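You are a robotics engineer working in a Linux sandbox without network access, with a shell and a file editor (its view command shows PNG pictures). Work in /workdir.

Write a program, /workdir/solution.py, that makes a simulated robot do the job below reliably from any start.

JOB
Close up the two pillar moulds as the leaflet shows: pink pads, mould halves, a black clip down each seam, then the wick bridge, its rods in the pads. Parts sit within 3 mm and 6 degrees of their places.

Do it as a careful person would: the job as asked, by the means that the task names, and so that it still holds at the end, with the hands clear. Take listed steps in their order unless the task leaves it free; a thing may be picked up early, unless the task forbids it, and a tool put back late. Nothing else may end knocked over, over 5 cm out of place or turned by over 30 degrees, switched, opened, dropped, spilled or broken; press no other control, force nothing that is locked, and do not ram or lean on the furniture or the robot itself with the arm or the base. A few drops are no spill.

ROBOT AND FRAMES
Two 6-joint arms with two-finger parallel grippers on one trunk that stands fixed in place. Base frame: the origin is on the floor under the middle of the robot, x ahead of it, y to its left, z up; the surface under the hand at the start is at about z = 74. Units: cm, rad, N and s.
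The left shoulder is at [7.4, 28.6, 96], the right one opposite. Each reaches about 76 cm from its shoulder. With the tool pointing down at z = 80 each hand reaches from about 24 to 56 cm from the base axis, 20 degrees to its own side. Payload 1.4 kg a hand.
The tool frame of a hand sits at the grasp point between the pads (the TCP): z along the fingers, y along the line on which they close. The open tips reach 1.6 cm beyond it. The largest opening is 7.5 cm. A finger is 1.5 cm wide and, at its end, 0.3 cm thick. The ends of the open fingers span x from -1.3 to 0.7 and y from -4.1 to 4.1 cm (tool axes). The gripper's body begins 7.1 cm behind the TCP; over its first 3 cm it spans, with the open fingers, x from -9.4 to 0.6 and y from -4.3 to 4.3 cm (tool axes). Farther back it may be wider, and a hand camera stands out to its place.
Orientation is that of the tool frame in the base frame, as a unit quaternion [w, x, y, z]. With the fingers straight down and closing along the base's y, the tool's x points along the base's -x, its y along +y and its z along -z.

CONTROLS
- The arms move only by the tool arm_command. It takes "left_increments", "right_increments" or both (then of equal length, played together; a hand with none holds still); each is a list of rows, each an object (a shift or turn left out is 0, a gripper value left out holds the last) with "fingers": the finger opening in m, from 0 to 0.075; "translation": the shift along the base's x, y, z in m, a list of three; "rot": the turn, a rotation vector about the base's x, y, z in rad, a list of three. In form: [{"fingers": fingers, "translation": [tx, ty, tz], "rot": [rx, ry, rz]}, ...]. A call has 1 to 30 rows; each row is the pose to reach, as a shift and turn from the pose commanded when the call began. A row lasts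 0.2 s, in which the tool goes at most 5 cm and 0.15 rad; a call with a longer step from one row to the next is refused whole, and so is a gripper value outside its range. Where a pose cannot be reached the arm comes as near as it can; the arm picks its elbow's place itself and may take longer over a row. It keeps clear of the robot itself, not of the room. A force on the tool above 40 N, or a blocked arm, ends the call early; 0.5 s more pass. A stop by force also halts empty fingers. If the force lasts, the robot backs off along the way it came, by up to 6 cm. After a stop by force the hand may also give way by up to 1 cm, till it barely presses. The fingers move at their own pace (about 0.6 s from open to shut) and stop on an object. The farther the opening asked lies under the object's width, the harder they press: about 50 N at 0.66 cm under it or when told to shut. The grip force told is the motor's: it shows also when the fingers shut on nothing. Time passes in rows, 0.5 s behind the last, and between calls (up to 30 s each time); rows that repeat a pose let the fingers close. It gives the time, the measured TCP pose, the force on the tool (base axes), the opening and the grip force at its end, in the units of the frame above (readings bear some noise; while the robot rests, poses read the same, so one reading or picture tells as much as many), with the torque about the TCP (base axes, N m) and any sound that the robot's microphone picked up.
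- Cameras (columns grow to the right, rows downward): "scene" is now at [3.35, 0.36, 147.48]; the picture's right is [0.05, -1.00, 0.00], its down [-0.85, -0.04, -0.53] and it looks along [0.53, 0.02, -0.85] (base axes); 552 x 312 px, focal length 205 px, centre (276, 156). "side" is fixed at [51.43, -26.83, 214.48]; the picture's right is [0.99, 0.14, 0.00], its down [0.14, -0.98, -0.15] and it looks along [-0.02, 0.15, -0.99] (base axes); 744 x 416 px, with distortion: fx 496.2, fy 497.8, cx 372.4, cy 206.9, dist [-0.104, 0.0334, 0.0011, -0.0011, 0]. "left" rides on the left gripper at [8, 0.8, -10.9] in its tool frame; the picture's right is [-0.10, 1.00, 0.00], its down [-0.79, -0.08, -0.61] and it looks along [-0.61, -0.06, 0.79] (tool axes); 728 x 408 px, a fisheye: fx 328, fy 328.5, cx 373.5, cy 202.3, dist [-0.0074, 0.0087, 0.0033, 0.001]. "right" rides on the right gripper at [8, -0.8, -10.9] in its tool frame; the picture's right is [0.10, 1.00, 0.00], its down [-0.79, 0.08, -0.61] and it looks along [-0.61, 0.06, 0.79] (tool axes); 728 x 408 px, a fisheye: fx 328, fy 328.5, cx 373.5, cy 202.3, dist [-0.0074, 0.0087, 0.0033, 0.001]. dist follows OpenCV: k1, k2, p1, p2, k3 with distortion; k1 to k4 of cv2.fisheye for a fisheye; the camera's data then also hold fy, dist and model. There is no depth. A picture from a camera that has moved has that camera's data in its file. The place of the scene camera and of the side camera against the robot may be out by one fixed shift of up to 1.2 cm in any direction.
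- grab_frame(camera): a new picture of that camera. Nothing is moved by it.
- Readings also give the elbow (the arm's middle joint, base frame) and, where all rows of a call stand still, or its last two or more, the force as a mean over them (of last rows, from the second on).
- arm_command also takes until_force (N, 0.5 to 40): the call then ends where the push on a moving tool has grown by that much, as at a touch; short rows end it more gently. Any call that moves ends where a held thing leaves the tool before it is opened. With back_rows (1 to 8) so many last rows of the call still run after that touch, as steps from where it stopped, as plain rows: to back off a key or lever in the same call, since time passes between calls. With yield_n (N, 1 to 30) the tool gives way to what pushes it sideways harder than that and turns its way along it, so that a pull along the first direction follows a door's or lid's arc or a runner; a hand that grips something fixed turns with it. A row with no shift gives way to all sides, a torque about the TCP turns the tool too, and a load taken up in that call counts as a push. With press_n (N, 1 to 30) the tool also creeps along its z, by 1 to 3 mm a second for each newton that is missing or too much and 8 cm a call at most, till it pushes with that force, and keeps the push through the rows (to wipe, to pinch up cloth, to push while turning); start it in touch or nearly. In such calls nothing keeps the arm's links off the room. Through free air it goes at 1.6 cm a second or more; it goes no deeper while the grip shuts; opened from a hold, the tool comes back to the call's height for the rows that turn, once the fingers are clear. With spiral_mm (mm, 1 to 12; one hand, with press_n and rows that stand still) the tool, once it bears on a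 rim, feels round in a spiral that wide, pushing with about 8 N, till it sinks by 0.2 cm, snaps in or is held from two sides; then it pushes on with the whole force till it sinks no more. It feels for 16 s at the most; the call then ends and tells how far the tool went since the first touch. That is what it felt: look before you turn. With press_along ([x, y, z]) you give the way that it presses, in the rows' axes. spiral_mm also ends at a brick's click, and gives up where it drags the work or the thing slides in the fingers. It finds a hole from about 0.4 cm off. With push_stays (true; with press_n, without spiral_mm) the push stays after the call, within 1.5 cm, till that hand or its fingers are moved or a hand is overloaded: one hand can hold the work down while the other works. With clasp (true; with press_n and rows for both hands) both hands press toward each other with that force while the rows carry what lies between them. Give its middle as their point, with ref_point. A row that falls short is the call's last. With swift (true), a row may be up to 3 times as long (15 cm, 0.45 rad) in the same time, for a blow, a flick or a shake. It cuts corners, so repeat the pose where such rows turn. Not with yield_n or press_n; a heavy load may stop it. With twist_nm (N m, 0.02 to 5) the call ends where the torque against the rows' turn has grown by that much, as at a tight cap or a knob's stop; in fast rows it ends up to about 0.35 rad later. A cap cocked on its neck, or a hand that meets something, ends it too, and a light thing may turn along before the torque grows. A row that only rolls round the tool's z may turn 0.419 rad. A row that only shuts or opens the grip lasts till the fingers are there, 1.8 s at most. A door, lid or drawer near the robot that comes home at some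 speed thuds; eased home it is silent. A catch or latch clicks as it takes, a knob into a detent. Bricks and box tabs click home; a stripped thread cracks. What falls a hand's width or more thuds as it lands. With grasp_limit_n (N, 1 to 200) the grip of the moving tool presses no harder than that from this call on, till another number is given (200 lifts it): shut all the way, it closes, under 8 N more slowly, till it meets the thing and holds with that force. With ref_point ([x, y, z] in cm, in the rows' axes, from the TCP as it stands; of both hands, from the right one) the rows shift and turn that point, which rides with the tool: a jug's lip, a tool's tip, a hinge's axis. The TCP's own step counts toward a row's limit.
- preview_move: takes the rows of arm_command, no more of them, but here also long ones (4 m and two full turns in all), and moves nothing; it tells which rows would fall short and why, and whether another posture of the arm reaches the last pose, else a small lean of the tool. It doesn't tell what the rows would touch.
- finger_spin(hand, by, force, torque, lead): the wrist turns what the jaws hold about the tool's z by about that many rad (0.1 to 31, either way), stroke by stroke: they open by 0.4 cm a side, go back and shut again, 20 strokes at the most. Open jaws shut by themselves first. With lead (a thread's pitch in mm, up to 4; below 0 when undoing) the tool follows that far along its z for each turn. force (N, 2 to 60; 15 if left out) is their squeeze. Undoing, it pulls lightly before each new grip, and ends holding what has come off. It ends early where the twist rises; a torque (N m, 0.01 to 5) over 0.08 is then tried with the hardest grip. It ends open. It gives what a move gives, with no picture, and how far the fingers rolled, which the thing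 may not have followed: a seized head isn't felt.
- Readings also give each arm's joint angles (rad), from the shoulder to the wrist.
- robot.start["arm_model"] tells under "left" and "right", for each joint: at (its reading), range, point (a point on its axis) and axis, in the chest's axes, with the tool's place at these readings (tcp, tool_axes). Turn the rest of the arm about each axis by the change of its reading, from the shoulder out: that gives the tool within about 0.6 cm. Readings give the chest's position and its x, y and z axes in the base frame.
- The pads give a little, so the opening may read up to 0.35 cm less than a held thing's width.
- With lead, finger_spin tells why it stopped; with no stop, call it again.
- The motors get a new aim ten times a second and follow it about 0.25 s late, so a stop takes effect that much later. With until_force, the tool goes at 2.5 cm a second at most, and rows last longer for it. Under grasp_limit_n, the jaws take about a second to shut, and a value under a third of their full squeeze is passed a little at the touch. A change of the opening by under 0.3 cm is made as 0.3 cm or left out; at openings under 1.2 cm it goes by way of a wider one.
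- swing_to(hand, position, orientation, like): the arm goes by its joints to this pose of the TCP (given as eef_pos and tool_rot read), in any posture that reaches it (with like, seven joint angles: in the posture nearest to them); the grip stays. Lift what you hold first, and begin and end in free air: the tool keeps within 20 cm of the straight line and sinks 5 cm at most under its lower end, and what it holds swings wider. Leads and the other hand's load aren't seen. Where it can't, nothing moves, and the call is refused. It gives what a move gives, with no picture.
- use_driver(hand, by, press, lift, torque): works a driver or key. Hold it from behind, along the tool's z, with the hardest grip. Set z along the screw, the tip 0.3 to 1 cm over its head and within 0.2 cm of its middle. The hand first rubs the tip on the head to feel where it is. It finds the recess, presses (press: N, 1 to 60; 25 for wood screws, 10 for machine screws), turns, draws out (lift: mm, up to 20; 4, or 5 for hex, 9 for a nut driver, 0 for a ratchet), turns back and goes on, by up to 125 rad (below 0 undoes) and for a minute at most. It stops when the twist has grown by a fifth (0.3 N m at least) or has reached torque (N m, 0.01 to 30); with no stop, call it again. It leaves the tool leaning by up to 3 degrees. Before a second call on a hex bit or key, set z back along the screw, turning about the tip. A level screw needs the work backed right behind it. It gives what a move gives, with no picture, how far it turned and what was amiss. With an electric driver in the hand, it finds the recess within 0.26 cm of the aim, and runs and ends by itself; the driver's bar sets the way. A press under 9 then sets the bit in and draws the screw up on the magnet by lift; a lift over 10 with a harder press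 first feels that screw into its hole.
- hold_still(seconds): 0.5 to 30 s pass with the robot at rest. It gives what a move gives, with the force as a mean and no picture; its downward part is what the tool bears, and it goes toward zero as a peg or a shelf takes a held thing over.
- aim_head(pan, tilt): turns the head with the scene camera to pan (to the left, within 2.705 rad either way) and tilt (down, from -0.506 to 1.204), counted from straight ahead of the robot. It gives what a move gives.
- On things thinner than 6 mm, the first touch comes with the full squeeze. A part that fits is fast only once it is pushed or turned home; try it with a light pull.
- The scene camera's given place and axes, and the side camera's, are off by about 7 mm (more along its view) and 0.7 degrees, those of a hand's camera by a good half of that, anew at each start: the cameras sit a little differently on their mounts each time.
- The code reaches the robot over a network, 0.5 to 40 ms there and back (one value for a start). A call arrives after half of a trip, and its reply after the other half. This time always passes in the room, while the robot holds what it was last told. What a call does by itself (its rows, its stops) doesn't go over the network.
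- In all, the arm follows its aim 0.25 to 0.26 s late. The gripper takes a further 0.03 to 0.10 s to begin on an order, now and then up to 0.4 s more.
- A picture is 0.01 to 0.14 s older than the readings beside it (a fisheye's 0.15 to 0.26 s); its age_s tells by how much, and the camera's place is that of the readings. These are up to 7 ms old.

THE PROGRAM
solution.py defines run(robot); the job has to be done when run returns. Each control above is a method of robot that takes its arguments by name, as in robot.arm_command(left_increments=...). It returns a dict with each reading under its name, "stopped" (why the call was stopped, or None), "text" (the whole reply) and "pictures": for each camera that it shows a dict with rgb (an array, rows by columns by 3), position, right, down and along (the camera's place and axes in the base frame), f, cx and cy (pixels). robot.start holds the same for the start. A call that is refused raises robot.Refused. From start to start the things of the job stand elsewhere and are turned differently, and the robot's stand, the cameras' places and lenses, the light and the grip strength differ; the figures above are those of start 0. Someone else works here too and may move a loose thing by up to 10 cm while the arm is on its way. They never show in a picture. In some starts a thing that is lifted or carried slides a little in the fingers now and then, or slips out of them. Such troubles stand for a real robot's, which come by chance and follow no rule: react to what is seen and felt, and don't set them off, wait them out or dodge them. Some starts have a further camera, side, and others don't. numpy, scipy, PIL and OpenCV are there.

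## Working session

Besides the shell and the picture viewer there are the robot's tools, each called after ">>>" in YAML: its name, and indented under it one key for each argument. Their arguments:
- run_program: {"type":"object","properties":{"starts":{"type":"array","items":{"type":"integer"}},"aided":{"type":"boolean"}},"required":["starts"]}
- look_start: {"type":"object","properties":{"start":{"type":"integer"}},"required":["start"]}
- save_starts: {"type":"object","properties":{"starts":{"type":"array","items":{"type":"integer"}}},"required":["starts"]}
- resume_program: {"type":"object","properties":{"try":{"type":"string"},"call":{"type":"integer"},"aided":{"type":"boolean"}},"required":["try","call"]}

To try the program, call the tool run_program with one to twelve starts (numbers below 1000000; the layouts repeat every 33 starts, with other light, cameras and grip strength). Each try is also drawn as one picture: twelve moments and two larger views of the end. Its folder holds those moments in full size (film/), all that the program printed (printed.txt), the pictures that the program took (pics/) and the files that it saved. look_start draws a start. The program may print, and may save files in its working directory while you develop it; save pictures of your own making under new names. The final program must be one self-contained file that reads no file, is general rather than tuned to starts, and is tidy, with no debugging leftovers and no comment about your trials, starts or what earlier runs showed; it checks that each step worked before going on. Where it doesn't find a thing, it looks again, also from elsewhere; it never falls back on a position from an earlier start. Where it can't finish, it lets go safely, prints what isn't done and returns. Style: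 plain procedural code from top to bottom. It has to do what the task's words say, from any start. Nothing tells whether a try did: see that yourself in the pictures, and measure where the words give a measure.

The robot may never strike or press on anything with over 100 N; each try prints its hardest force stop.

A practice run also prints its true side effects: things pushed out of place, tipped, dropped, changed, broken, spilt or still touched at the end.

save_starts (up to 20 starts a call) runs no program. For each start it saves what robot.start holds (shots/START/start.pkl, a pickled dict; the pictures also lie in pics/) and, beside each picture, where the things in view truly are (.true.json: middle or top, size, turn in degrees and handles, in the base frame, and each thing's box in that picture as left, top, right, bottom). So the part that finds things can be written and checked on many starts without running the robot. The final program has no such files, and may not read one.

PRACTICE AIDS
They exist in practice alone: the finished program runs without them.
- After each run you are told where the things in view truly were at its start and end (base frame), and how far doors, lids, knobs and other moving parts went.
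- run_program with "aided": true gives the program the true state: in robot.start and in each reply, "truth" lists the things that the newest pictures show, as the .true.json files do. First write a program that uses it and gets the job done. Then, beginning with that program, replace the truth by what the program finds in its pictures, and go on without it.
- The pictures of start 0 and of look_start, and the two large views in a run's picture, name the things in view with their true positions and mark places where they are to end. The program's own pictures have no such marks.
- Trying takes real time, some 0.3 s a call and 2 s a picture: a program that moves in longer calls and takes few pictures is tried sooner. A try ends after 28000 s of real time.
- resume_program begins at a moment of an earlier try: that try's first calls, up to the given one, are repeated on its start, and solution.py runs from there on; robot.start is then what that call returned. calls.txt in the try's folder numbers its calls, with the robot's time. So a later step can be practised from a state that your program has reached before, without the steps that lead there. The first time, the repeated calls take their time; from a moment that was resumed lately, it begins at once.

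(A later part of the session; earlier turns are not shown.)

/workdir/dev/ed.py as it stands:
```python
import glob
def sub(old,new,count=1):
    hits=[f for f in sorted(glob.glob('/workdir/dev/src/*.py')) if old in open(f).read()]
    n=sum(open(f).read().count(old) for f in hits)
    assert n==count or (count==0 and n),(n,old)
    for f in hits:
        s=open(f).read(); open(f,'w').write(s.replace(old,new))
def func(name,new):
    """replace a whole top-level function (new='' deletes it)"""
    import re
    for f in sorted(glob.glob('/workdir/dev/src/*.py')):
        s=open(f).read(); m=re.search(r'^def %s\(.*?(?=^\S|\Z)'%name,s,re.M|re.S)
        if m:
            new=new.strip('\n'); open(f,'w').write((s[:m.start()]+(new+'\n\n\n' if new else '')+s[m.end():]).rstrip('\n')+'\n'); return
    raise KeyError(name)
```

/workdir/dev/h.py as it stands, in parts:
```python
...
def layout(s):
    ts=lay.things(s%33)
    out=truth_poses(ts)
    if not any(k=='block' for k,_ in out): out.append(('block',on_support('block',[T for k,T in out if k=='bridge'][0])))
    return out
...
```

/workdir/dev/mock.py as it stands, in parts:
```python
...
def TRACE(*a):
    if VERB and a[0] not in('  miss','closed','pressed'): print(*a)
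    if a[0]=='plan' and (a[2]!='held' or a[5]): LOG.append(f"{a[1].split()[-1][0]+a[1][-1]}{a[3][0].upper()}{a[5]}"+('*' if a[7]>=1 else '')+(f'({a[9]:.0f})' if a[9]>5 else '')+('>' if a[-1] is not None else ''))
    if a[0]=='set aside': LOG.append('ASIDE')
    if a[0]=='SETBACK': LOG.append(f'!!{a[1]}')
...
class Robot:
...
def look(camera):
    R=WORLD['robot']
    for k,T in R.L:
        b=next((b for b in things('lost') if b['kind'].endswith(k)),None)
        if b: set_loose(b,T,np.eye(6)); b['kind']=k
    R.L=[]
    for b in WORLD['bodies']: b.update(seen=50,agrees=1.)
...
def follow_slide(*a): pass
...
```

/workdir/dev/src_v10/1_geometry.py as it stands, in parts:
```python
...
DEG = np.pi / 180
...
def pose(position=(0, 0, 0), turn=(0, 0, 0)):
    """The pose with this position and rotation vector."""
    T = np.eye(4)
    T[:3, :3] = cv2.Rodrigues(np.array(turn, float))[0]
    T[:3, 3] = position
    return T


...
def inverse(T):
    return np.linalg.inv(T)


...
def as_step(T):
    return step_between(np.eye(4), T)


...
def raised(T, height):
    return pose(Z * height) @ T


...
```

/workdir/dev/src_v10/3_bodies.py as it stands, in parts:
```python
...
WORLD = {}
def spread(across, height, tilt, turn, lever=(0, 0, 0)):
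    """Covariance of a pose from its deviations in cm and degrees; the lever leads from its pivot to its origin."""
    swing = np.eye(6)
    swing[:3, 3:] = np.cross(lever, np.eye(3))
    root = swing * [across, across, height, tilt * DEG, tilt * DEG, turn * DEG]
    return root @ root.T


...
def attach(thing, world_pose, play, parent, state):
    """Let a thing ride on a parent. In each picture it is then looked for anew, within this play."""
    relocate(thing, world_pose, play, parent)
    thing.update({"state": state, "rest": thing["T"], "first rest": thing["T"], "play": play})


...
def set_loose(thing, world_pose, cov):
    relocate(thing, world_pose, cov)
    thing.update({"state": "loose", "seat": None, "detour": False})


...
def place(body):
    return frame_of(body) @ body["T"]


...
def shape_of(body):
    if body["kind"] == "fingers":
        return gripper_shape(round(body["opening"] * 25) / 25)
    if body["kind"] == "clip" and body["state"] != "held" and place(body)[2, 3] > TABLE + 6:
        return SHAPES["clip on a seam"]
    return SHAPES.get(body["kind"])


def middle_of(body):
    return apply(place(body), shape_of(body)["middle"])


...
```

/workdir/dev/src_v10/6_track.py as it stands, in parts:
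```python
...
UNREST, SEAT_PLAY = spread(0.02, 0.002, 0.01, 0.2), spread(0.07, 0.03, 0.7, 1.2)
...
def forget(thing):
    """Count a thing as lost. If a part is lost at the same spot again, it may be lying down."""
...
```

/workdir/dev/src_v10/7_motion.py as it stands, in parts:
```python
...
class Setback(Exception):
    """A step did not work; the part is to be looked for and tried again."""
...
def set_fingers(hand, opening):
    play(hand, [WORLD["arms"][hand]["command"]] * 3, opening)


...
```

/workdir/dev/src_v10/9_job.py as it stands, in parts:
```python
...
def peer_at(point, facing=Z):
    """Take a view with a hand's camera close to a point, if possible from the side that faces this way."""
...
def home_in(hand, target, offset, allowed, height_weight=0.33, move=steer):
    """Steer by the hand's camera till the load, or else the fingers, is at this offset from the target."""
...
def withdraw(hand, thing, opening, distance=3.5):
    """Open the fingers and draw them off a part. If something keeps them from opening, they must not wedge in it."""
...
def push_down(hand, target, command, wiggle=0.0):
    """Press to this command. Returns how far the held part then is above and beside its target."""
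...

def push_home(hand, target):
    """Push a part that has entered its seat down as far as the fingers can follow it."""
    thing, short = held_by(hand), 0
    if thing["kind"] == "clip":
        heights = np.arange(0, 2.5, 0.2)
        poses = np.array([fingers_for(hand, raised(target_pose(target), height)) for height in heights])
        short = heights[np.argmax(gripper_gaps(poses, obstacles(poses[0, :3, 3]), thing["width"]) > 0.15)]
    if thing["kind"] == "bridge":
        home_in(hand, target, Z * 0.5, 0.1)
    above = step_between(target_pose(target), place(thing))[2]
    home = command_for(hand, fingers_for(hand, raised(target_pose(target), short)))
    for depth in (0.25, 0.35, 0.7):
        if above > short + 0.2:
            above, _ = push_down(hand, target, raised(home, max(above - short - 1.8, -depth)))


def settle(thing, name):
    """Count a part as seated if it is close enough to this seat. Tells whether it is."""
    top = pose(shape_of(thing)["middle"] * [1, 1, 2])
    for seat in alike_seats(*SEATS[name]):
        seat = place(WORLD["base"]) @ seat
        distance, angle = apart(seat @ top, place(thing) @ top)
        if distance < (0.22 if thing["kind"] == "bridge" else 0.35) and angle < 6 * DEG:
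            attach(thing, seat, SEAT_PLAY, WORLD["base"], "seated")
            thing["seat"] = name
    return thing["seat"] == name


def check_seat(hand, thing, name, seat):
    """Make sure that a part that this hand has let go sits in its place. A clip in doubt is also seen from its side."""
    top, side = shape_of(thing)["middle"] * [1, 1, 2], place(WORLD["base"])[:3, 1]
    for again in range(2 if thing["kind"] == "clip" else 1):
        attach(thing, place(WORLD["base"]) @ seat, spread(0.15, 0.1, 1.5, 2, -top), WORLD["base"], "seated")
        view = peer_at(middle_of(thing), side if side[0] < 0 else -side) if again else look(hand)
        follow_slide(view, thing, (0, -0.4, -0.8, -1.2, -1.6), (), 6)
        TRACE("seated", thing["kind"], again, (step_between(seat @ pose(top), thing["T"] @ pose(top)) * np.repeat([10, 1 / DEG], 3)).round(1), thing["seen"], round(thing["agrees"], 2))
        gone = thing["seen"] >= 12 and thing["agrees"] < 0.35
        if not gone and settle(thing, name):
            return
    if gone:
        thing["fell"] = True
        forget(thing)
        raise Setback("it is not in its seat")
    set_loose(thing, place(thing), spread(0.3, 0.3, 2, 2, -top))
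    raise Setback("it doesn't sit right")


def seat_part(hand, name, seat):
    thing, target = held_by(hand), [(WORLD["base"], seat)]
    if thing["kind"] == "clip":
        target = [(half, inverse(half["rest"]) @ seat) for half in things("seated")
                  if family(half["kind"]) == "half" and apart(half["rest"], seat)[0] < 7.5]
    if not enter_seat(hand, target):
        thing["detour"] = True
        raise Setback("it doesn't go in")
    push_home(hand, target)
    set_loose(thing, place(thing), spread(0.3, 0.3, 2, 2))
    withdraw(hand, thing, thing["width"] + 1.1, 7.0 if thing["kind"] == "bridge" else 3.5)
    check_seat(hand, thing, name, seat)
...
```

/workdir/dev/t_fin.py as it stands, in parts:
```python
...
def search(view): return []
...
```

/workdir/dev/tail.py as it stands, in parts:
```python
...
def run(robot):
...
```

View /workdir/v/a.png

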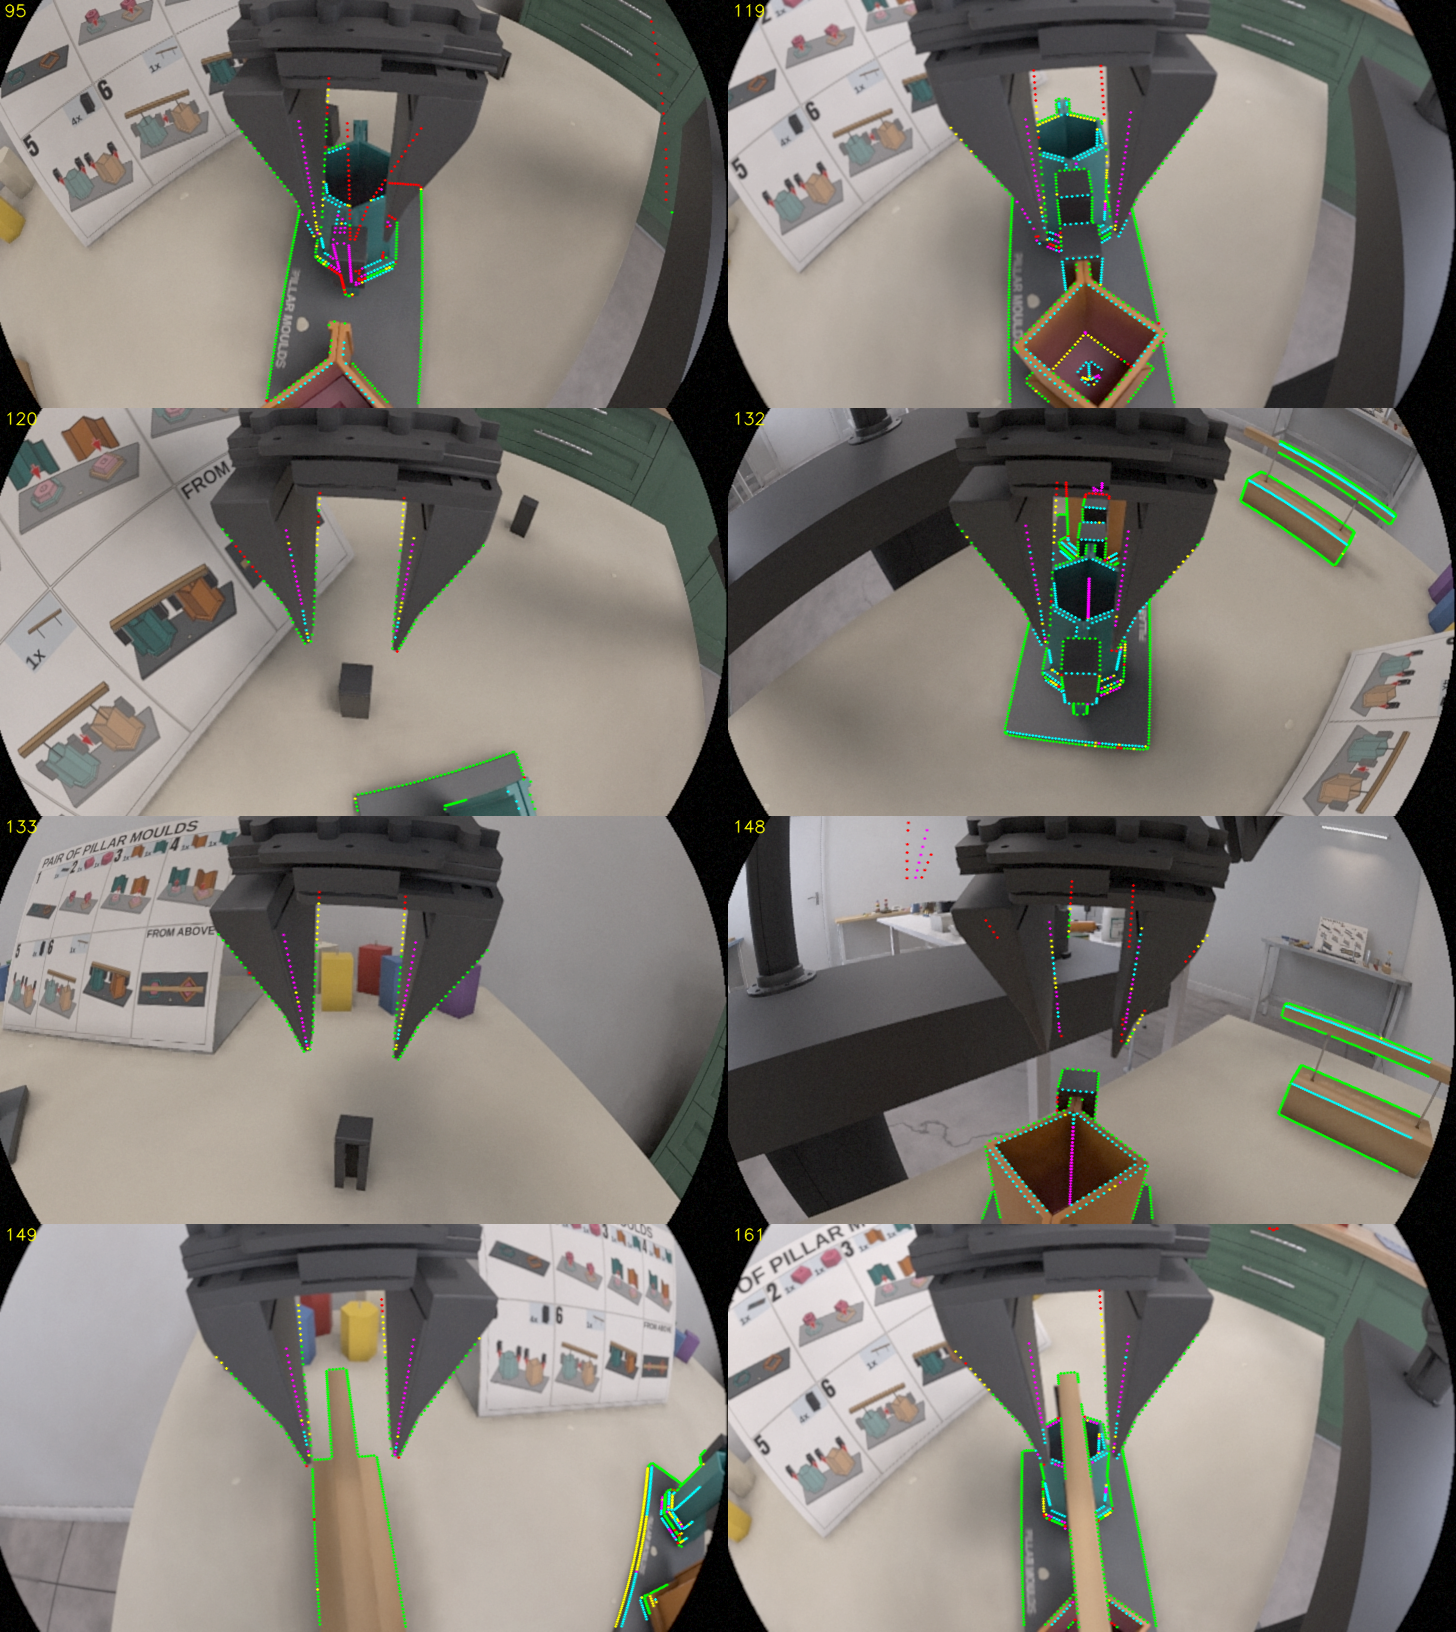

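```bash
cd /workdir/dev; export OMP_NUM_THREADS=1; cat ../runs/01[3-8]_*/trace.txt ../runs/02[67]_*/trace.txt | grep "seated clip" | python -c "
import sys,re,numpy as np
R=[]
for l in sys.stdin:
    m=re.search(r'seated clip (\d )?\[(.*?)\] (\d+) ([\d.]+)',l)
    R.append([float(x) for x in m[2].split()]+[int(m[3]),float(m[4]),int(m[1] or 0)])
R=np.array(R); np.set_printoptions(precision=1,suppress=True,linewidth=200)
print(R[:,:6].std(0)); print(R[(abs(R[:,1])>1.4)|(abs(R[:,5])>2.4)])
"
python - <<'E'
from ed import *
func('check_seat','''
def check_seat(hand, thing, name, seat):
    """Make sure that a part that this hand has let go sits in its place. Returns by how much it is off, in its own axes.

    A clip in doubt is also seen from its side."""
    top, side = shape_of(thing)["middle"] * [1, 1, 2], place(WORLD["base"])[:3, 1]
    for again in range(2 if thing["kind"] == "clip" else 1):
        attach(thing, place(WORLD["base"]) @ seat, spread(0.15, 0.1, 1.5, 2, -top), WORLD["base"], "seated")
        view = peer_at(middle_of(thing), side if side[0] < 0 else -side) if again else look(hand)
        follow_slide(view, thing, (0, -0.4, -0.8, -1.2, -1.6), (), 6)
        miss = as_step(inverse(seat @ pose(top)) @ thing["T"] @ pose(top))
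        TRACE("seated", thing["kind"], again, (miss * np.repeat([10, 1 / DEG], 3)).round(1), thing["seen"], round(thing["agrees"], 2))
        gone = thing["seen"] >= 12 and thing["agrees"] < 0.35
        if not gone and settle(thing, name):
            return miss
    if gone:
        thing["fell"] = True
        forget(thing)
        raise Setback("it is not in its seat")
    set_loose(thing, place(thing), spread(0.3, 0.3, 2, 2, -top))
    raise Setback("it doesn't sit right")


def straighten(hand, clip, hold):
    """Square a clip up on its seam by pinching it once more, the fingers having this pose on the base."""
    for height, allowed in ((2.5, 0.15), (0.3, 0.06)):
        home_in(hand, [(WORLD["base"], hold)], Z * height, allowed)
    set_fingers(hand, 0)
    withdraw(hand, clip, clip["width"] + 1.1)
''')
sub('''    push_home(hand, target)
    set_loose(thing, place(thing), spread(0.3, 0.3, 2, 2))
    withdraw(hand, thing, thing["width"] + 1.1, 7.0 if thing["kind"] == "bridge" else 3.5)
    check_seat(hand, thing, name, seat)
''','''    hold = raised(seat, push_home(hand, target)) @ inverse(thing["T"])
    set_loose(thing, place(thing), spread(0.3, 0.3, 2, 2))
    withdraw(hand, thing, thing["width"] + 1.1, 7.0 if thing["kind"] == "bridge" else 3.5)
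    miss = check_seat(hand, thing, name, seat)
    if thing["kind"] == "clip" and (abs(miss[1]) > 0.18 or abs(miss[5]) > 3 * DEG):
        straighten(hand, thing, hold)
        check_seat(hand, thing, name, seat)
''')
sub('''    """Push a part that has entered its seat down as far as the fingers can follow it."""''','''    """Push a part that has entered its seat down as far as the fingers can follow it. Returns how short of home that is."""''')
sub('''            above, _ = push_down(hand, target, raised(home, max(above - short - 1.8, -depth)))
''','''            above, _ = push_down(hand, target, raised(home, max(above - short - 1.8, -depth)))
    return short
''')
sub('''            attach(thing, seat, SEAT_PLAY, WORLD["base"], "seated")
            thing["seat"] = name
    return thing["seat"] == name
''','''            attach(thing, seat, SEAT_PLAY, WORLD["base"], "seated")
            thing["seat"] = name
            return True
    return False
''')
E
cat tail.py; python mock.py 14; cat > /tmp/force.py <<'E'
_cs=check_seat
def check_seat(hand,thing,name,seat):
    m=_cs(hand,thing,name,seat)
    return m+[0,1,0,0,0,0]
E
python - <<'E'
import sys
__name__='x'; exec(open('/workdir/dev/mock.py').read()); exec(open('/tmp/force.py').read())
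for S in (14,25,1):
    R=Robot(layout(S)); LOG.clear(); run(R); print(S,' '.join(LOG),R.warn,R.t)
E
```

```text
[0.6 0.8 0.4 0.3 1.3 0.7]
[[-0.9 -0.6  0.2 -0.3  1.5 -2.6 20.   0.7  0. ]
 [-0.4 -1.5  0.1 -0.3  0.   0.5 25.   1.   0. ]
 [-2.7 -0.1 -0.7  2.   2.9  4.5 17.   0.8  0. ]
 [-0.3 -1.5  0.  -0.2 -0.2 -1.1 31.   0.9  0. ]
 [-0.4 -1.6  0.5 -0.1  0.   0.2 45.   0.9  0. ]
 [ 0.2  1.  -0.1  0.7  0.1 -2.7 43.   1.   0. ]
 [-0.8  1.5 -0.4  0.1  0.6  0.6 43.   0.9  0. ]
 [-0.7  1.5 -0.5  0.2  1.3 -0.4 32.   0.9  0. ]
 [ 0.3  1.6  0.5  0.2 -0.1  0.  32.   0.9  0. ]
 [ 0.2 -1.6  0.3 -0.1  0.4 -0.5 38.   1.   0. ]
 [ 0.  -1.6  0.6  0.5  0.6 -0.7 35.   0.9  0. ]
 [ 0.3 -1.7 -0.2 -0.3  0.1  0.  40.   0.9  1. ]
 [ 0.4  1.6 -0.2  0.4  1.3 -0.4 53.   0.9  1. ]
 [-0.6 -1.5  0.3 -0.4 -0.4  3.3 45.   1.   0. ]]


# ================= development tail
import time, pickle, traceback, base64, zlib
np.set_printoptions(suppress=True, linewidth=200, precision=2)
DEV = {"n": 0, "clock": 0, "log": None, "truth": None, "pic": 0}
def TRACE(*a):
    if DEV["log"] is None: DEV["log"] = open("trace.txt", "w")
    print(f"[{DEV['n']} p{DEV['pic']-1} t{DEV['clock']:.0f}]", *a, file=DEV["log"], flush=True)
def state_bytes():
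    return pickle.dumps({k: v for k, v in WORLD.items() if k != "robot"})
class Spy:
    def __init__(self, robot):
        self.robot, self.start, self.Refused, self.out = robot, robot.start, robot.Refused, open("calls.pkl", "wb")
    def __getattr__(self, name):
        def call(**kw):
            state = state_bytes() if name == "grab_frame" else None
            r = getattr(self.robot, name)(**kw)
            DEV["n"] += 1; DEV["clock"] = r.get("clock", DEV["clock"]); DEV["pic"] += name == "grab_frame"
            text = r.get("text", ""); extra = (text.split("clock:")[0] + " ".join(text.split("head pan")[-1].split("\n")[1:])).strip()
            if name != "grab_frame" and (r.get("stopped") or extra): TRACE("REPLY", r.get("stopped"), extra[:300])
            pickle.dump({"n": DEV["n"], "name": name, "kw": kw, "state": state, "reply": {k: v for k, v in r.items() if k != "pictures" or name == "grab_frame"}}, self.out); self.out.flush()
            return {k: v for k, v in r.items() if k != "truth"}
        return call
real_run = run
def run(robot):
    t = time.process_time()
    try:
        if "RESUME" in globals():
            WORLD.update(pickle.loads(zlib.decompress(base64.b64decode(RESUME))), robot=Spy(robot))
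            resumed()
        else:
            real_run(Spy(robot))
    except Exception:
        TRACE(traceback.format_exc()); print(traceback.format_exc()[-400:])
    TRACE("END cpu", time.process_time() - t)
14 p6L4 p4R4 h6L16 h4R8 h6L12 h4R16 cpL16 cpR16> cpL4 cpR-4 cpR28 beL4 Both mou  459s cpu13
Both moulds are closed up.
14 p6L4 p4R4 h6L16 h4R8 h6L12 h4R16 cpL16 cpR16> cpL4 cpR-4 cpR28 beL4 {} 502.7000000000007
Both moulds are closed up.
25 p6L16 p4R44 h6L24 h4L56> h4L28 h6L16 h4R24> h4L24 cpL8(7)> cpL24(6) cpR52(9)> cpR20(8)> cpL24(6) cpR0(7)> cpL20(6) cpR56(6) beL36(10)> beR60(8) {} 645.2000000000003
Both moulds are closed up.
1 p6R56(12)> ASIDE h6R36> p6R56(8)> p6R28 p4R4 ASIDE h6R64*(6)> h6R24 h4R4 h6R8> h6R24 h4R28> h4R8 cpR0> cpR20 cpR12 cpR40 cpR0> cpR4 beL76(8)> beR20 {} 643.7000000000004
```

```bash
cd /workdir/dev; ls; ls src; cat build.py; cat /tmp/force.py; diff -r src src_v10
```

```text
ba.pkl
ba.py
ba_run.py
build.py
cl.py
col.pkl
drops.py
e1.py
e2.py
e3.py
e4.py
e5.py
e6.py
e7.py
e8.py
ed.py
end020.txt
end029.txt
endcheck.py
endfit.py
endnom.py
ev.sh
ev2.sh
eye.py
fin.py
final_019.py
final_v10.py
fing.pkl
fing.py
h.py
lag.pkl
lay.py
lv.py
mall.sh
mfall.py
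mock.py
mont.py
mv.py
ph0.pkl
ph1.pkl
raw.py
rp.py
rq.py
s1.txt
s2.txt
s_box.txt
s_unread.txt
seat_013.pkl
seat_014.pkl
seat_015.pkl
seat_016.pkl
seat_017.pkl
seat_018.pkl
seat_026.pkl
seat_old.txt
short.pkl
slot0.pkl
slot1.pkl
smoke.py
src
src_v1
src_v10
src_v2
src_v3
src_v4
src_v5
src_v6
src_v7
src_v8
src_v9
t.py
t_abl.py
t_blk.py
t_br.py
t_br2.py
t_clip.py
t_clip2.py
t_clue.py
t_col.py
t_eye0.py
t_eye1.py
t_fin.py
t_full.py
t_held.py
t_hint.py
t_hole.py
t_lag.py
t_lie.py
t_lift.py
t_loc0.py
t_margin.py
t_meet.py
t_mo.py
t_mv.py
t_ph.py
t_ph2.py
t_pitch.py
t_plan.py
t_re.py
t_reach.py
t_rec.py
t_rep.py
t_rod.py
t_search.py
t_seat.py
t_seat2.py
t_seat3.py
t_short.py
t_slid.py
t_slot.py
t_slot2.py
t_stand.py
t_stat.py
t_survey.py
t_sv2.py
t_sv3.py
t_tilts.py
t_wall.py
t_white.py
t_white2.py
t_white3.py
tail.py
top.py
tr.sh
v_seat.py
white.pkl
why.py
x1.py
x_base.py
x_play.py
x_rel.py
x_wig.py
1_geometry.py
2_shapes.py
3_bodies.py
4_vision.py
5_search.py
6_track.py
7_motion.py
8_plan.py
9_job.py
"""build.py [final] | [resume RUN PIC script]  -> /workdir/solution.py"""
import sys,glob,re,pickle,base64,zlib
src=''.join(open(f).read().rstrip('\n')+'\n\n\n' for f in sorted(glob.glob('/workdir/dev/src/*.py'))).rstrip('\n')+'\n'
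def calls(run):
    f=open(glob.glob(f'/workdir/runs/{run}/calls.pkl')[0],'rb')
    while True:
        try: yield pickle.load(f)
        except Exception: return
if sys.argv[1:2]==['final']:
    src=re.sub(r'^ *TRACE\(.*\n','',src,flags=re.M)
else:
    src+=open('/workdir/dev/tail.py').read()
    if sys.argv[1:2]==['drops']:
        D=[]
        for a in sys.argv[2:]:
            n,l=a.split('='); st=pickle.load(open(f'/workdir/shots/{n}/start.pkl','rb'))
            D.append((list(st['left_eef_pos'])+list(st['right_eef_pos']),[(x.split(':')[0],float(x.split(':')[1])) for x in l.split(',')]))
        src+='DROPS=%r\n'%D+open('/workdir/dev/drops.py').read()
    if sys.argv[1:2]==['resume']:
        pics=[c for c in calls(sys.argv[2]) if c['state']]; c=pics[int(sys.argv[3])]
        src+='RESUME=%r\n'%base64.b64encode(zlib.compress(c['state']))+open(sys.argv[4]).read()
        print('resume at call',c['n']-1)
compile(src,'s','exec'); open('/workdir/solution.py','w').write(src); print(src.count('\n'),'lines')
_cs=check_seat
def check_seat(hand,thing,name,seat):
    m=_cs(hand,thing,name,seat)
    return m+[0,1,0,0,0,0]
diff -r src/4_vision.py src_v10/4_vision.py
8,18d7
< def balance_white(view, logs):
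<     """Take the table top as the camera's white card: of all that is pale in the work area, it is the most yellow."""
<     grid = np.stack(np.meshgrid(*(np.arange(0, count, 4) for count in view["size"])), -1)
<     some = logs[::4, ::4][(abs(on_level(view, grid, TABLE)[..., :2] - [47.5, 0]) < [27.5, 60]).all(-1)]
<     some = some[(abs(some[:, 0] - some[:, 1] - 0.09) < 0.15) & (abs(some[:, 1] - some[:, 2] - 0.135) < 0.13)]
<     if len(some) > 400:
<         some = some[some[:, 1] > np.percentile(some[:, 1], 90) - 0.35]
<         some = some[some[:, 1] - some[:, 2] > np.percentile(some[:, 1] - some[:, 2], 80) - 0.06]
<         view["eye"]["white"] = np.median(some, 0)
< 
< 
20c9
<     """A picture with, for each pixel, how well it fits each colour."""
---
>     """A picture with, for each pixel, how well it fits each colour. The table top is the white card."""
22d10
<     view = {"picture": picture, "eye": eye, "size": np.array(rgb.shape[1::-1])}
24c12,17
<     balance_white(view, logs)
---
>     some = logs[::4, ::4].reshape(-1, 3)
>     some = some[(abs(some[:, 0] - some[:, 1] - 0.1) < 0.09) & (abs(some[:, 1] - some[:, 2] - 0.16) < 0.08)]
>     if len(some) > 400:
>         some = some[some[:, 1] > np.percentile(some[:, 1], 90) - 0.35]
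>         some = some[some[:, 1] - some[:, 2] > np.percentile(some[:, 1] - some[:, 2], 80) - 0.06]
>         eye["white"] = np.median(some, 0)
39c32,33
<     return {**view, "colours": colours, "linear": linear, "bare": bare, "shade": shade}
---
>     return {"picture": picture, "eye": eye, "colours": colours, "linear": linear, "bare": bare, "shade": shade,
>             "size": np.array(rgb.shape[1::-1])}
diff -r src/9_job.py src_v10/9_job.py
391c391
<     """Push a part that has entered its seat down as far as the fingers can follow it. Returns how short of home that is."""
---
>     """Push a part that has entered its seat down as far as the fingers can follow it."""
404d403
<     return short
416,417c415
<             return True
<     return False
---
>     return thing["seat"] == name
421,423c419
<     """Make sure that a part that this hand has let go sits in its place. Returns by how much it is off, in its own axes.
< 
<     A clip in doubt is also seen from its side."""
---
>     """Make sure that a part that this hand has let go sits in its place. A clip in doubt is also seen from its side."""
429,430c425
<         miss = as_step(inverse(seat @ pose(top)) @ thing["T"] @ pose(top))
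<         TRACE("seated", thing["kind"], again, (miss * np.repeat([10, 1 / DEG], 3)).round(1), thing["seen"], round(thing["agrees"], 2))
---
>         TRACE("seated", thing["kind"], again, (step_between(seat @ pose(top), thing["T"] @ pose(top)) * np.repeat([10, 1 / DEG], 3)).round(1), thing["seen"], round(thing["agrees"], 2))
433c428
<             return miss
---
>             return
442,449d436
< def straighten(hand, clip, hold):
<     """Square a clip up on its seam by pinching it once more, the fingers having this pose on the base."""
<     for height, allowed in ((2.5, 0.15), (0.3, 0.06)):
<         home_in(hand, [(WORLD["base"], hold)], Z * height, allowed)
<     set_fingers(hand, 0)
<     withdraw(hand, clip, clip["width"] + 1.1)
< 
< 
458c445
<     hold = raised(seat, push_home(hand, target)) @ inverse(thing["T"])
---
>     push_home(hand, target)
461,464c448
<     miss = check_seat(hand, thing, name, seat)
<     if thing["kind"] == "clip" and (abs(miss[1]) > 0.18 or abs(miss[5]) > 3 * DEG):
<         straighten(hand, thing, hold)
<         check_seat(hand, thing, name, seat)
---
>     check_seat(hand, thing, name, seat)
```

```bash
cd /workdir/dev; python build.py; cat /tmp/force.py >> ../solution.py; tail -30 ../solution.py; sed -n 380,470p src/9_job.py
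```

```text
2262 lines
    return pickle.dumps({k: v for k, v in WORLD.items() if k != "robot"})
class Spy:
    def __init__(self, robot):
        self.robot, self.start, self.Refused, self.out = robot, robot.start, robot.Refused, open("calls.pkl", "wb")
    def __getattr__(self, name):
        def call(**kw):
            state = state_bytes() if name == "grab_frame" else None
            r = getattr(self.robot, name)(**kw)
            DEV["n"] += 1; DEV["clock"] = r.get("clock", DEV["clock"]); DEV["pic"] += name == "grab_frame"
            text = r.get("text", ""); extra = (text.split("clock:")[0] + " ".join(text.split("head pan")[-1].split("\n")[1:])).strip()
            if name != "grab_frame" and (r.get("stopped") or extra): TRACE("REPLY", r.get("stopped"), extra[:300])
            pickle.dump({"n": DEV["n"], "name": name, "kw": kw, "state": state, "reply": {k: v for k, v in r.items() if k != "pictures" or name == "grab_frame"}}, self.out); self.out.flush()
            return {k: v for k, v in r.items() if k != "truth"}
        return call
real_run = run
def run(robot):
    t = time.process_time()
    try:
        if "RESUME" in globals():
            WORLD.update(pickle.loads(zlib.decompress(base64.b64decode(RESUME))), robot=Spy(robot))
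            resumed()
        else:
            real_run(Spy(robot))
    except Exception:
        TRACE(traceback.format_exc()); print(traceback.format_exc()[-400:])
    TRACE("END cpu", time.process_time() - t)
_cs=check_seat
def check_seat(hand,thing,name,seat):
    m=_cs(hand,thing,name,seat)
    return m+[0,1,0,0,0,0]
        if sort == "half":
            press(hand, raised(home, 1.15))
        for depth, wiggle in ((0.9, 0), (1.3, 0 if sort == "clip" else 0.4)):
            above, beside = push_down(hand, target, raised(home, entry - depth), wiggle)
            if above < inside and beside < 0.6:
                return True
        press(hand, hover)
    return False


def push_home(hand, target):
    """Push a part that has entered its seat down as far as the fingers can follow it. Returns how short of home that is."""
    thing, short = held_by(hand), 0
    if thing["kind"] == "clip":
        heights = np.arange(0, 2.5, 0.2)
        poses = np.array([fingers_for(hand, raised(target_pose(target), height)) for height in heights])
        short = heights[np.argmax(gripper_gaps(poses, obstacles(poses[0, :3, 3]), thing["width"]) > 0.15)]
    if thing["kind"] == "bridge":
        home_in(hand, target, Z * 0.5, 0.1)
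    above = step_between(target_pose(target), place(thing))[2]
    home = command_for(hand, fingers_for(hand, raised(target_pose(target), short)))
    for depth in (0.25, 0.35, 0.7):
        if above > short + 0.2:
            above, _ = push_down(hand, target, raised(home, max(above - short - 1.8, -depth)))
    return short


def settle(thing, name):
    """Count a part as seated if it is close enough to this seat. Tells whether it is."""
    top = pose(shape_of(thing)["middle"] * [1, 1, 2])
    for seat in alike_seats(*SEATS[name]):
        seat = place(WORLD["base"]) @ seat
        distance, angle = apart(seat @ top, place(thing) @ top)
        if distance < (0.22 if thing["kind"] == "bridge" else 0.35) and angle < 6 * DEG:
            attach(thing, seat, SEAT_PLAY, WORLD["base"], "seated")
            thing["seat"] = name
            return True
    return False


def check_seat(hand, thing, name, seat):
    """Make sure that a part that this hand has let go sits in its place. Returns by how much it is off, in its own axes.

    A clip in doubt is also seen from its side."""
    top, side = shape_of(thing)["middle"] * [1, 1, 2], place(WORLD["base"])[:3, 1]
    for again in range(2 if thing["kind"] == "clip" else 1):
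        attach(thing, place(WORLD["base"]) @ seat, spread(0.15, 0.1, 1.5, 2, -top), WORLD["base"], "seated")
        view = peer_at(middle_of(thing), side if side[0] < 0 else -side) if again else look(hand)
        follow_slide(view, thing, (0, -0.4, -0.8, -1.2, -1.6), (), 6)
        miss = as_step(inverse(seat @ pose(top)) @ thing["T"] @ pose(top))
        TRACE("seated", thing["kind"], again, (miss * np.repeat([10, 1 / DEG], 3)).round(1), thing["seen"], round(thing["agrees"], 2))
        gone = thing["seen"] >= 12 and thing["agrees"] < 0.35
        if not gone and settle(thing, name):
            return miss
    if gone:
        thing["fell"] = True
        forget(thing)
        raise Setback("it is not in its seat")
    set_loose(thing, place(thing), spread(0.3, 0.3, 2, 2, -top))
    raise Setback("it doesn't sit right")


def straighten(hand, clip, hold):
    """Square a clip up on its seam by pinching it once more, the fingers having this pose on the base."""
    for height, allowed in ((2.5, 0.15), (0.3, 0.06)):
        home_in(hand, [(WORLD["base"], hold)], Z * height, allowed)
    set_fingers(hand, 0)
    withdraw(hand, clip, clip["width"] + 1.1)


def seat_part(hand, name, seat):
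    thing, target = held_by(hand), [(WORLD["base"], seat)]
    if thing["kind"] == "clip":
        target = [(half, inverse(half["rest"]) @ seat) for half in things("seated")
                  if family(half["kind"]) == "half" and apart(half["rest"], seat)[0] < 7.5]
    if not enter_seat(hand, target):
        thing["detour"] = True
        raise Setback("it doesn't go in")
    hold = raised(seat, push_home(hand, target)) @ inverse(thing["T"])
    set_loose(thing, place(thing), spread(0.3, 0.3, 2, 2))
    withdraw(hand, thing, thing["width"] + 1.1, 7.0 if thing["kind"] == "bridge" else 3.5)
    miss = check_seat(hand, thing, name, seat)
    if thing["kind"] == "clip" and (abs(miss[1]) > 0.18 or abs(miss[5]) > 3 * DEG):
        straighten(hand, thing, hold)
        check_seat(hand, thing, name, seat)


# ---------------------------------------------------------------- the job

def open_seats():
    return [name for name in SEATS if not any(thing["seat"] == name for thing in WORLD["bodies"])]
```

>>> run_program:
  starts: [157,146,150,103]

```text
start 157: the program ran to its end; ended at 847 s after 549 calls; force stops 0; side effects: none; picture: runs/031_start157/film.png
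truly, at the start (base frame, cm): pillar mould base middle [57.1, 16.6, 75.2], turned -93.0 degrees; six-sided floor pad middle [43.3, 42.3, 75.2], turned 48.0 degrees; six-sided mould half middle [42.3, 21.7, 78.5], turned 179.0 degrees; six-sided mould half middle [52.1, 38.9, 78.5], turned 103.0 degrees; square floor pad middle [56.4, -25.2, 75.2], turned 20.0 degrees; square mould half middle [54.1, -14.8, 78.5], turned -79.0 degrees; square mould half middle [62.4, -6.4, 78.5], turned 92.0 degrees; seam clip middle [44.2, -18.4, 76.2], turned 155.0 degrees; seam clip middle [48.1, -4.3, 76.2], turned -53.0 degrees; seam clip middle [67.8, -1.7, 76.2], turned 124.0 degrees; seam clip middle [46.5, 2.1, 76.2], turned 97.0 degrees; wick bridge middle [54.5, 54.0, 79.7], turned 11.0 degrees; rod block middle [54.5, 53.9, 76.0], turned 11.0 degrees
truly, at the end (base frame, cm): pillar mould base middle [57.1, 16.6, 75.2], turned -93.0 degrees; six-sided floor pad middle [57.5, 23.4, 76.2], turned 87.0 degrees; six-sided mould half middle [58.8, 23.4, 80.1], turned -94.0 degrees; six-sided mould half middle [56.3, 23.5, 80.1], turned 87.0 degrees; square floor pad middle [56.7, 9.8, 76.2], turned -3.0 degrees; square mould half middle [55.1, 10.0, 80.1], turned 87.0 degrees; square mould half middle [58.3, 9.8, 80.1], turned -93.0 degrees; seam clip middle [57.8, 28.2, 82.8], turned 86.0 degrees; seam clip middle [56.9, 14.7, 82.8], turned 87.0 degrees; seam clip middle [56.5, 5.0, 82.8], turned -94.0 degrees; seam clip middle [57.2, 18.6, 82.8], turned -94.0 degrees; wick bridge middle [57.1, 16.6, 81.2], turned -93.0 degrees; rod block middle [54.4, 53.8, 76.0], turned 11.0 degrees
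wick bridge: something has been moved
wick bridge: something has been moved
Both moulds are closed up.

start 146: the program ran to its end; ended at 609 s after 409 calls; force stops 0; side effects: none; picture: runs/031_start146/film.png
truly, at the start (base frame, cm): pillar mould base middle [35.0, 7.3, 75.2], turned 131.0 degrees; six-sided floor pad middle [27.1, 26.0, 75.2], turned 60.0 degrees; six-sided mould half middle [52.7, 9.3, 78.5], turned -112.0 degrees; six-sided mould half middle [50.5, 31.9, 78.5], turned 121.0 degrees; square floor pad middle [53.0, -17.4, 75.2], turned 160.0 degrees; square mould half middle [36.1, -15.9, 78.5], turned 36.0 degrees; square mould half middle [24.2, -25.3, 78.5], turned 164.0 degrees; seam clip middle [51.3, -4.7, 76.2], turned 115.0 degrees; seam clip middle [45.1, -31.7, 76.2], turned -6.0 degrees; seam clip middle [50.9, 1.0, 76.2], turned -175.0 degrees; seam clip middle [36.9, -22.8, 76.2], turned 166.0 degrees; wick bridge middle [44.1, 41.6, 79.7], turned -2.0 degrees; rod block middle [44.1, 41.5, 76.0], turned -2.0 degrees; leaflet middle [68.8, 3.5, 87.3], turned -91.0 degrees; yellow six-sided pillar middle [74.0, 37.0, 77.6], turned -39.0 degrees
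truly, at the end (base frame, cm): pillar mould base middle [35.0, 7.3, 75.2], turned 131.0 degrees; six-sided floor pad middle [39.5, 2.2, 76.2], turned -48.0 degrees; six-sided mould half middle [38.6, 1.3, 80.1], turned 132.0 degrees; six-sided mould half middle [40.4, 3.0, 80.1], turned -47.0 degrees; square floor pad middle [30.5, 12.4, 76.2], turned -139.0 degrees; square mould half middle [29.2, 11.3, 80.1], turned 131.0 degrees; square mould half middle [31.7, 13.4, 80.1], turned -49.0 degrees; seam clip middle [42.8, -1.4, 82.8], turned -48.0 degrees; seam clip middle [27.3, 16.0, 82.8], turned 132.0 degrees; seam clip middle [33.6, 8.8, 82.8], turned -49.0 degrees; seam clip middle [36.3, 5.7, 82.8], turned 132.0 degrees; wick bridge middle [34.9, 7.4, 81.2], turned -49.0 degrees; rod block middle [44.1, 41.5, 76.0], turned -2.0 degrees
Both moulds are closed up.

start 150: the program ran to its end; ended at 728 s after 469 calls; force stops 0; side effects: none; picture: runs/031_start150/film.png
truly, at the start (base frame, cm): pillar mould base middle [48.4, 7.5, 75.2], turned -92.0 degrees; six-sided floor pad middle [35.1, 8.6, 75.2], turned -116.0 degrees; six-sided mould half middle [53.8, -14.4, 78.5], turned -65.0 degrees; six-sided mould half middle [55.1, 45.6, 78.5], turned -166.0 degrees; square floor pad middle [61.1, 9.2, 75.2], turned 44.0 degrees; square mould half middle [37.1, -13.9, 78.5], turned 147.0 degrees; square mould half middle [58.0, -27.7, 78.5], turned 98.0 degrees; seam clip middle [40.0, -22.7, 76.2], turned -9.0 degrees; seam clip middle [49.7, -23.8, 76.2], turned 167.0 degrees; seam clip middle [48.9, -38.1, 76.2], turned 156.0 degrees; seam clip middle [51.5, -43.9, 76.2], turned 82.0 degrees; wick bridge middle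 [47.7, 32.6, 79.7], turned 9.0 degrees; rod block middle [47.7, 32.5, 76.0], turned 9.0 degrees
truly, at the end (base frame, cm): pillar mould base middle [48.4, 7.5, 75.2], turned -92.0 degrees; six-sided floor pad middle [48.6, 14.2, 76.2], turned -92.0 degrees; six-sided mould half middle [49.9, 14.2, 80.1], turned -92.0 degrees; six-sided mould half middle [47.4, 14.3, 80.1], turned 88.0 degrees; square floor pad middle [48.3, 0.6, 76.2], turned -2.0 degrees; square mould half middle [49.9, 0.6, 80.1], turned -91.0 degrees; square mould half middle [46.6, 0.7, 80.1], turned 89.0 degrees; seam clip middle [48.5, 9.4, 82.8], turned -91.0 degrees; seam clip middle [48.4, 5.4, 82.8], turned 89.0 degrees; seam clip middle [48.8, 19.0, 82.8], turned 90.0 degrees; seam clip middle [48.1, -4.2, 82.8], turned -93.0 degrees; wick bridge middle [48.4, 7.3, 81.3], turned -91.0 degrees; rod block middle [47.7, 32.5, 76.0], turned 9.0 degrees
Both moulds are closed up.

start 103: the program ran to its end; ended at 809 s after 550 calls; force stops 0; side effects: none; picture: runs/031_start103/film.png
truly, at the start (base frame, cm): pillar mould base middle [55.2, 11.9, 75.2], turned 49.0 degrees; six-sided floor pad middle [36.1, 23.4, 75.2], turned -137.0 degrees; six-sided mould half middle [62.2, 32.4, 78.5], turned -122.0 degrees; six-sided mould half middle [37.3, 33.4, 78.5], turned -62.0 degrees; square floor pad middle [36.1, 7.0, 75.2], turned -25.0 degrees; square mould half middle [37.3, -23.8, 78.5], turned -84.0 degrees; square mould half middle [58.0, -12.2, 78.5], turned -156.0 degrees; seam clip middle [68.9, -9.2, 76.2], turned -116.0 degrees; seam clip middle [72.7, -18.4, 76.2], turned -34.0 degrees; seam clip middle [50.2, -8.5, 76.2], turned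 35.0 degrees; seam clip middle [42.9, -10.9, 76.2], turned 166.0 degrees; wick bridge middle [43.8, 47.5, 79.7], turned -14.0 degrees; rod block middle [43.8, 47.4, 76.0], turned -14.0 degrees
truly, at the end (base frame, cm): pillar mould base middle [55.2, 11.9, 75.2], turned 49.0 degrees; six-sided floor pad middle [50.8, 6.7, 76.2], turned 169.0 degrees; six-sided mould half middle [49.8, 7.5, 80.1], turned 49.0 degrees; six-sided mould half middle [51.8, 5.9, 80.1], turned -131.0 degrees; square floor pad middle [59.7, 17.1, 76.2], turned 49.0 degrees; square mould half middle [61.0, 16.0, 80.1], turned -131.0 degrees; square mould half middle [58.4, 18.2, 80.1], turned 49.0 degrees; seam clip middle [56.5, 13.5, 82.8], turned -131.0 degrees; seam clip middle [62.8, 20.8, 82.8], turned 49.0 degrees; seam clip middle [53.9, 10.4, 82.8], turned 50.0 degrees; seam clip middle [47.7, 3.1, 82.8], turned -130.0 degrees; wick bridge middle [55.2, 11.9, 81.2], turned 49.0 degrees; rod block middle [43.6, 47.3, 76.0], turned -14.0 degrees
front square half: the hand meets something
wick bridge: it doesn't sit right
Both moulds are closed up.
```

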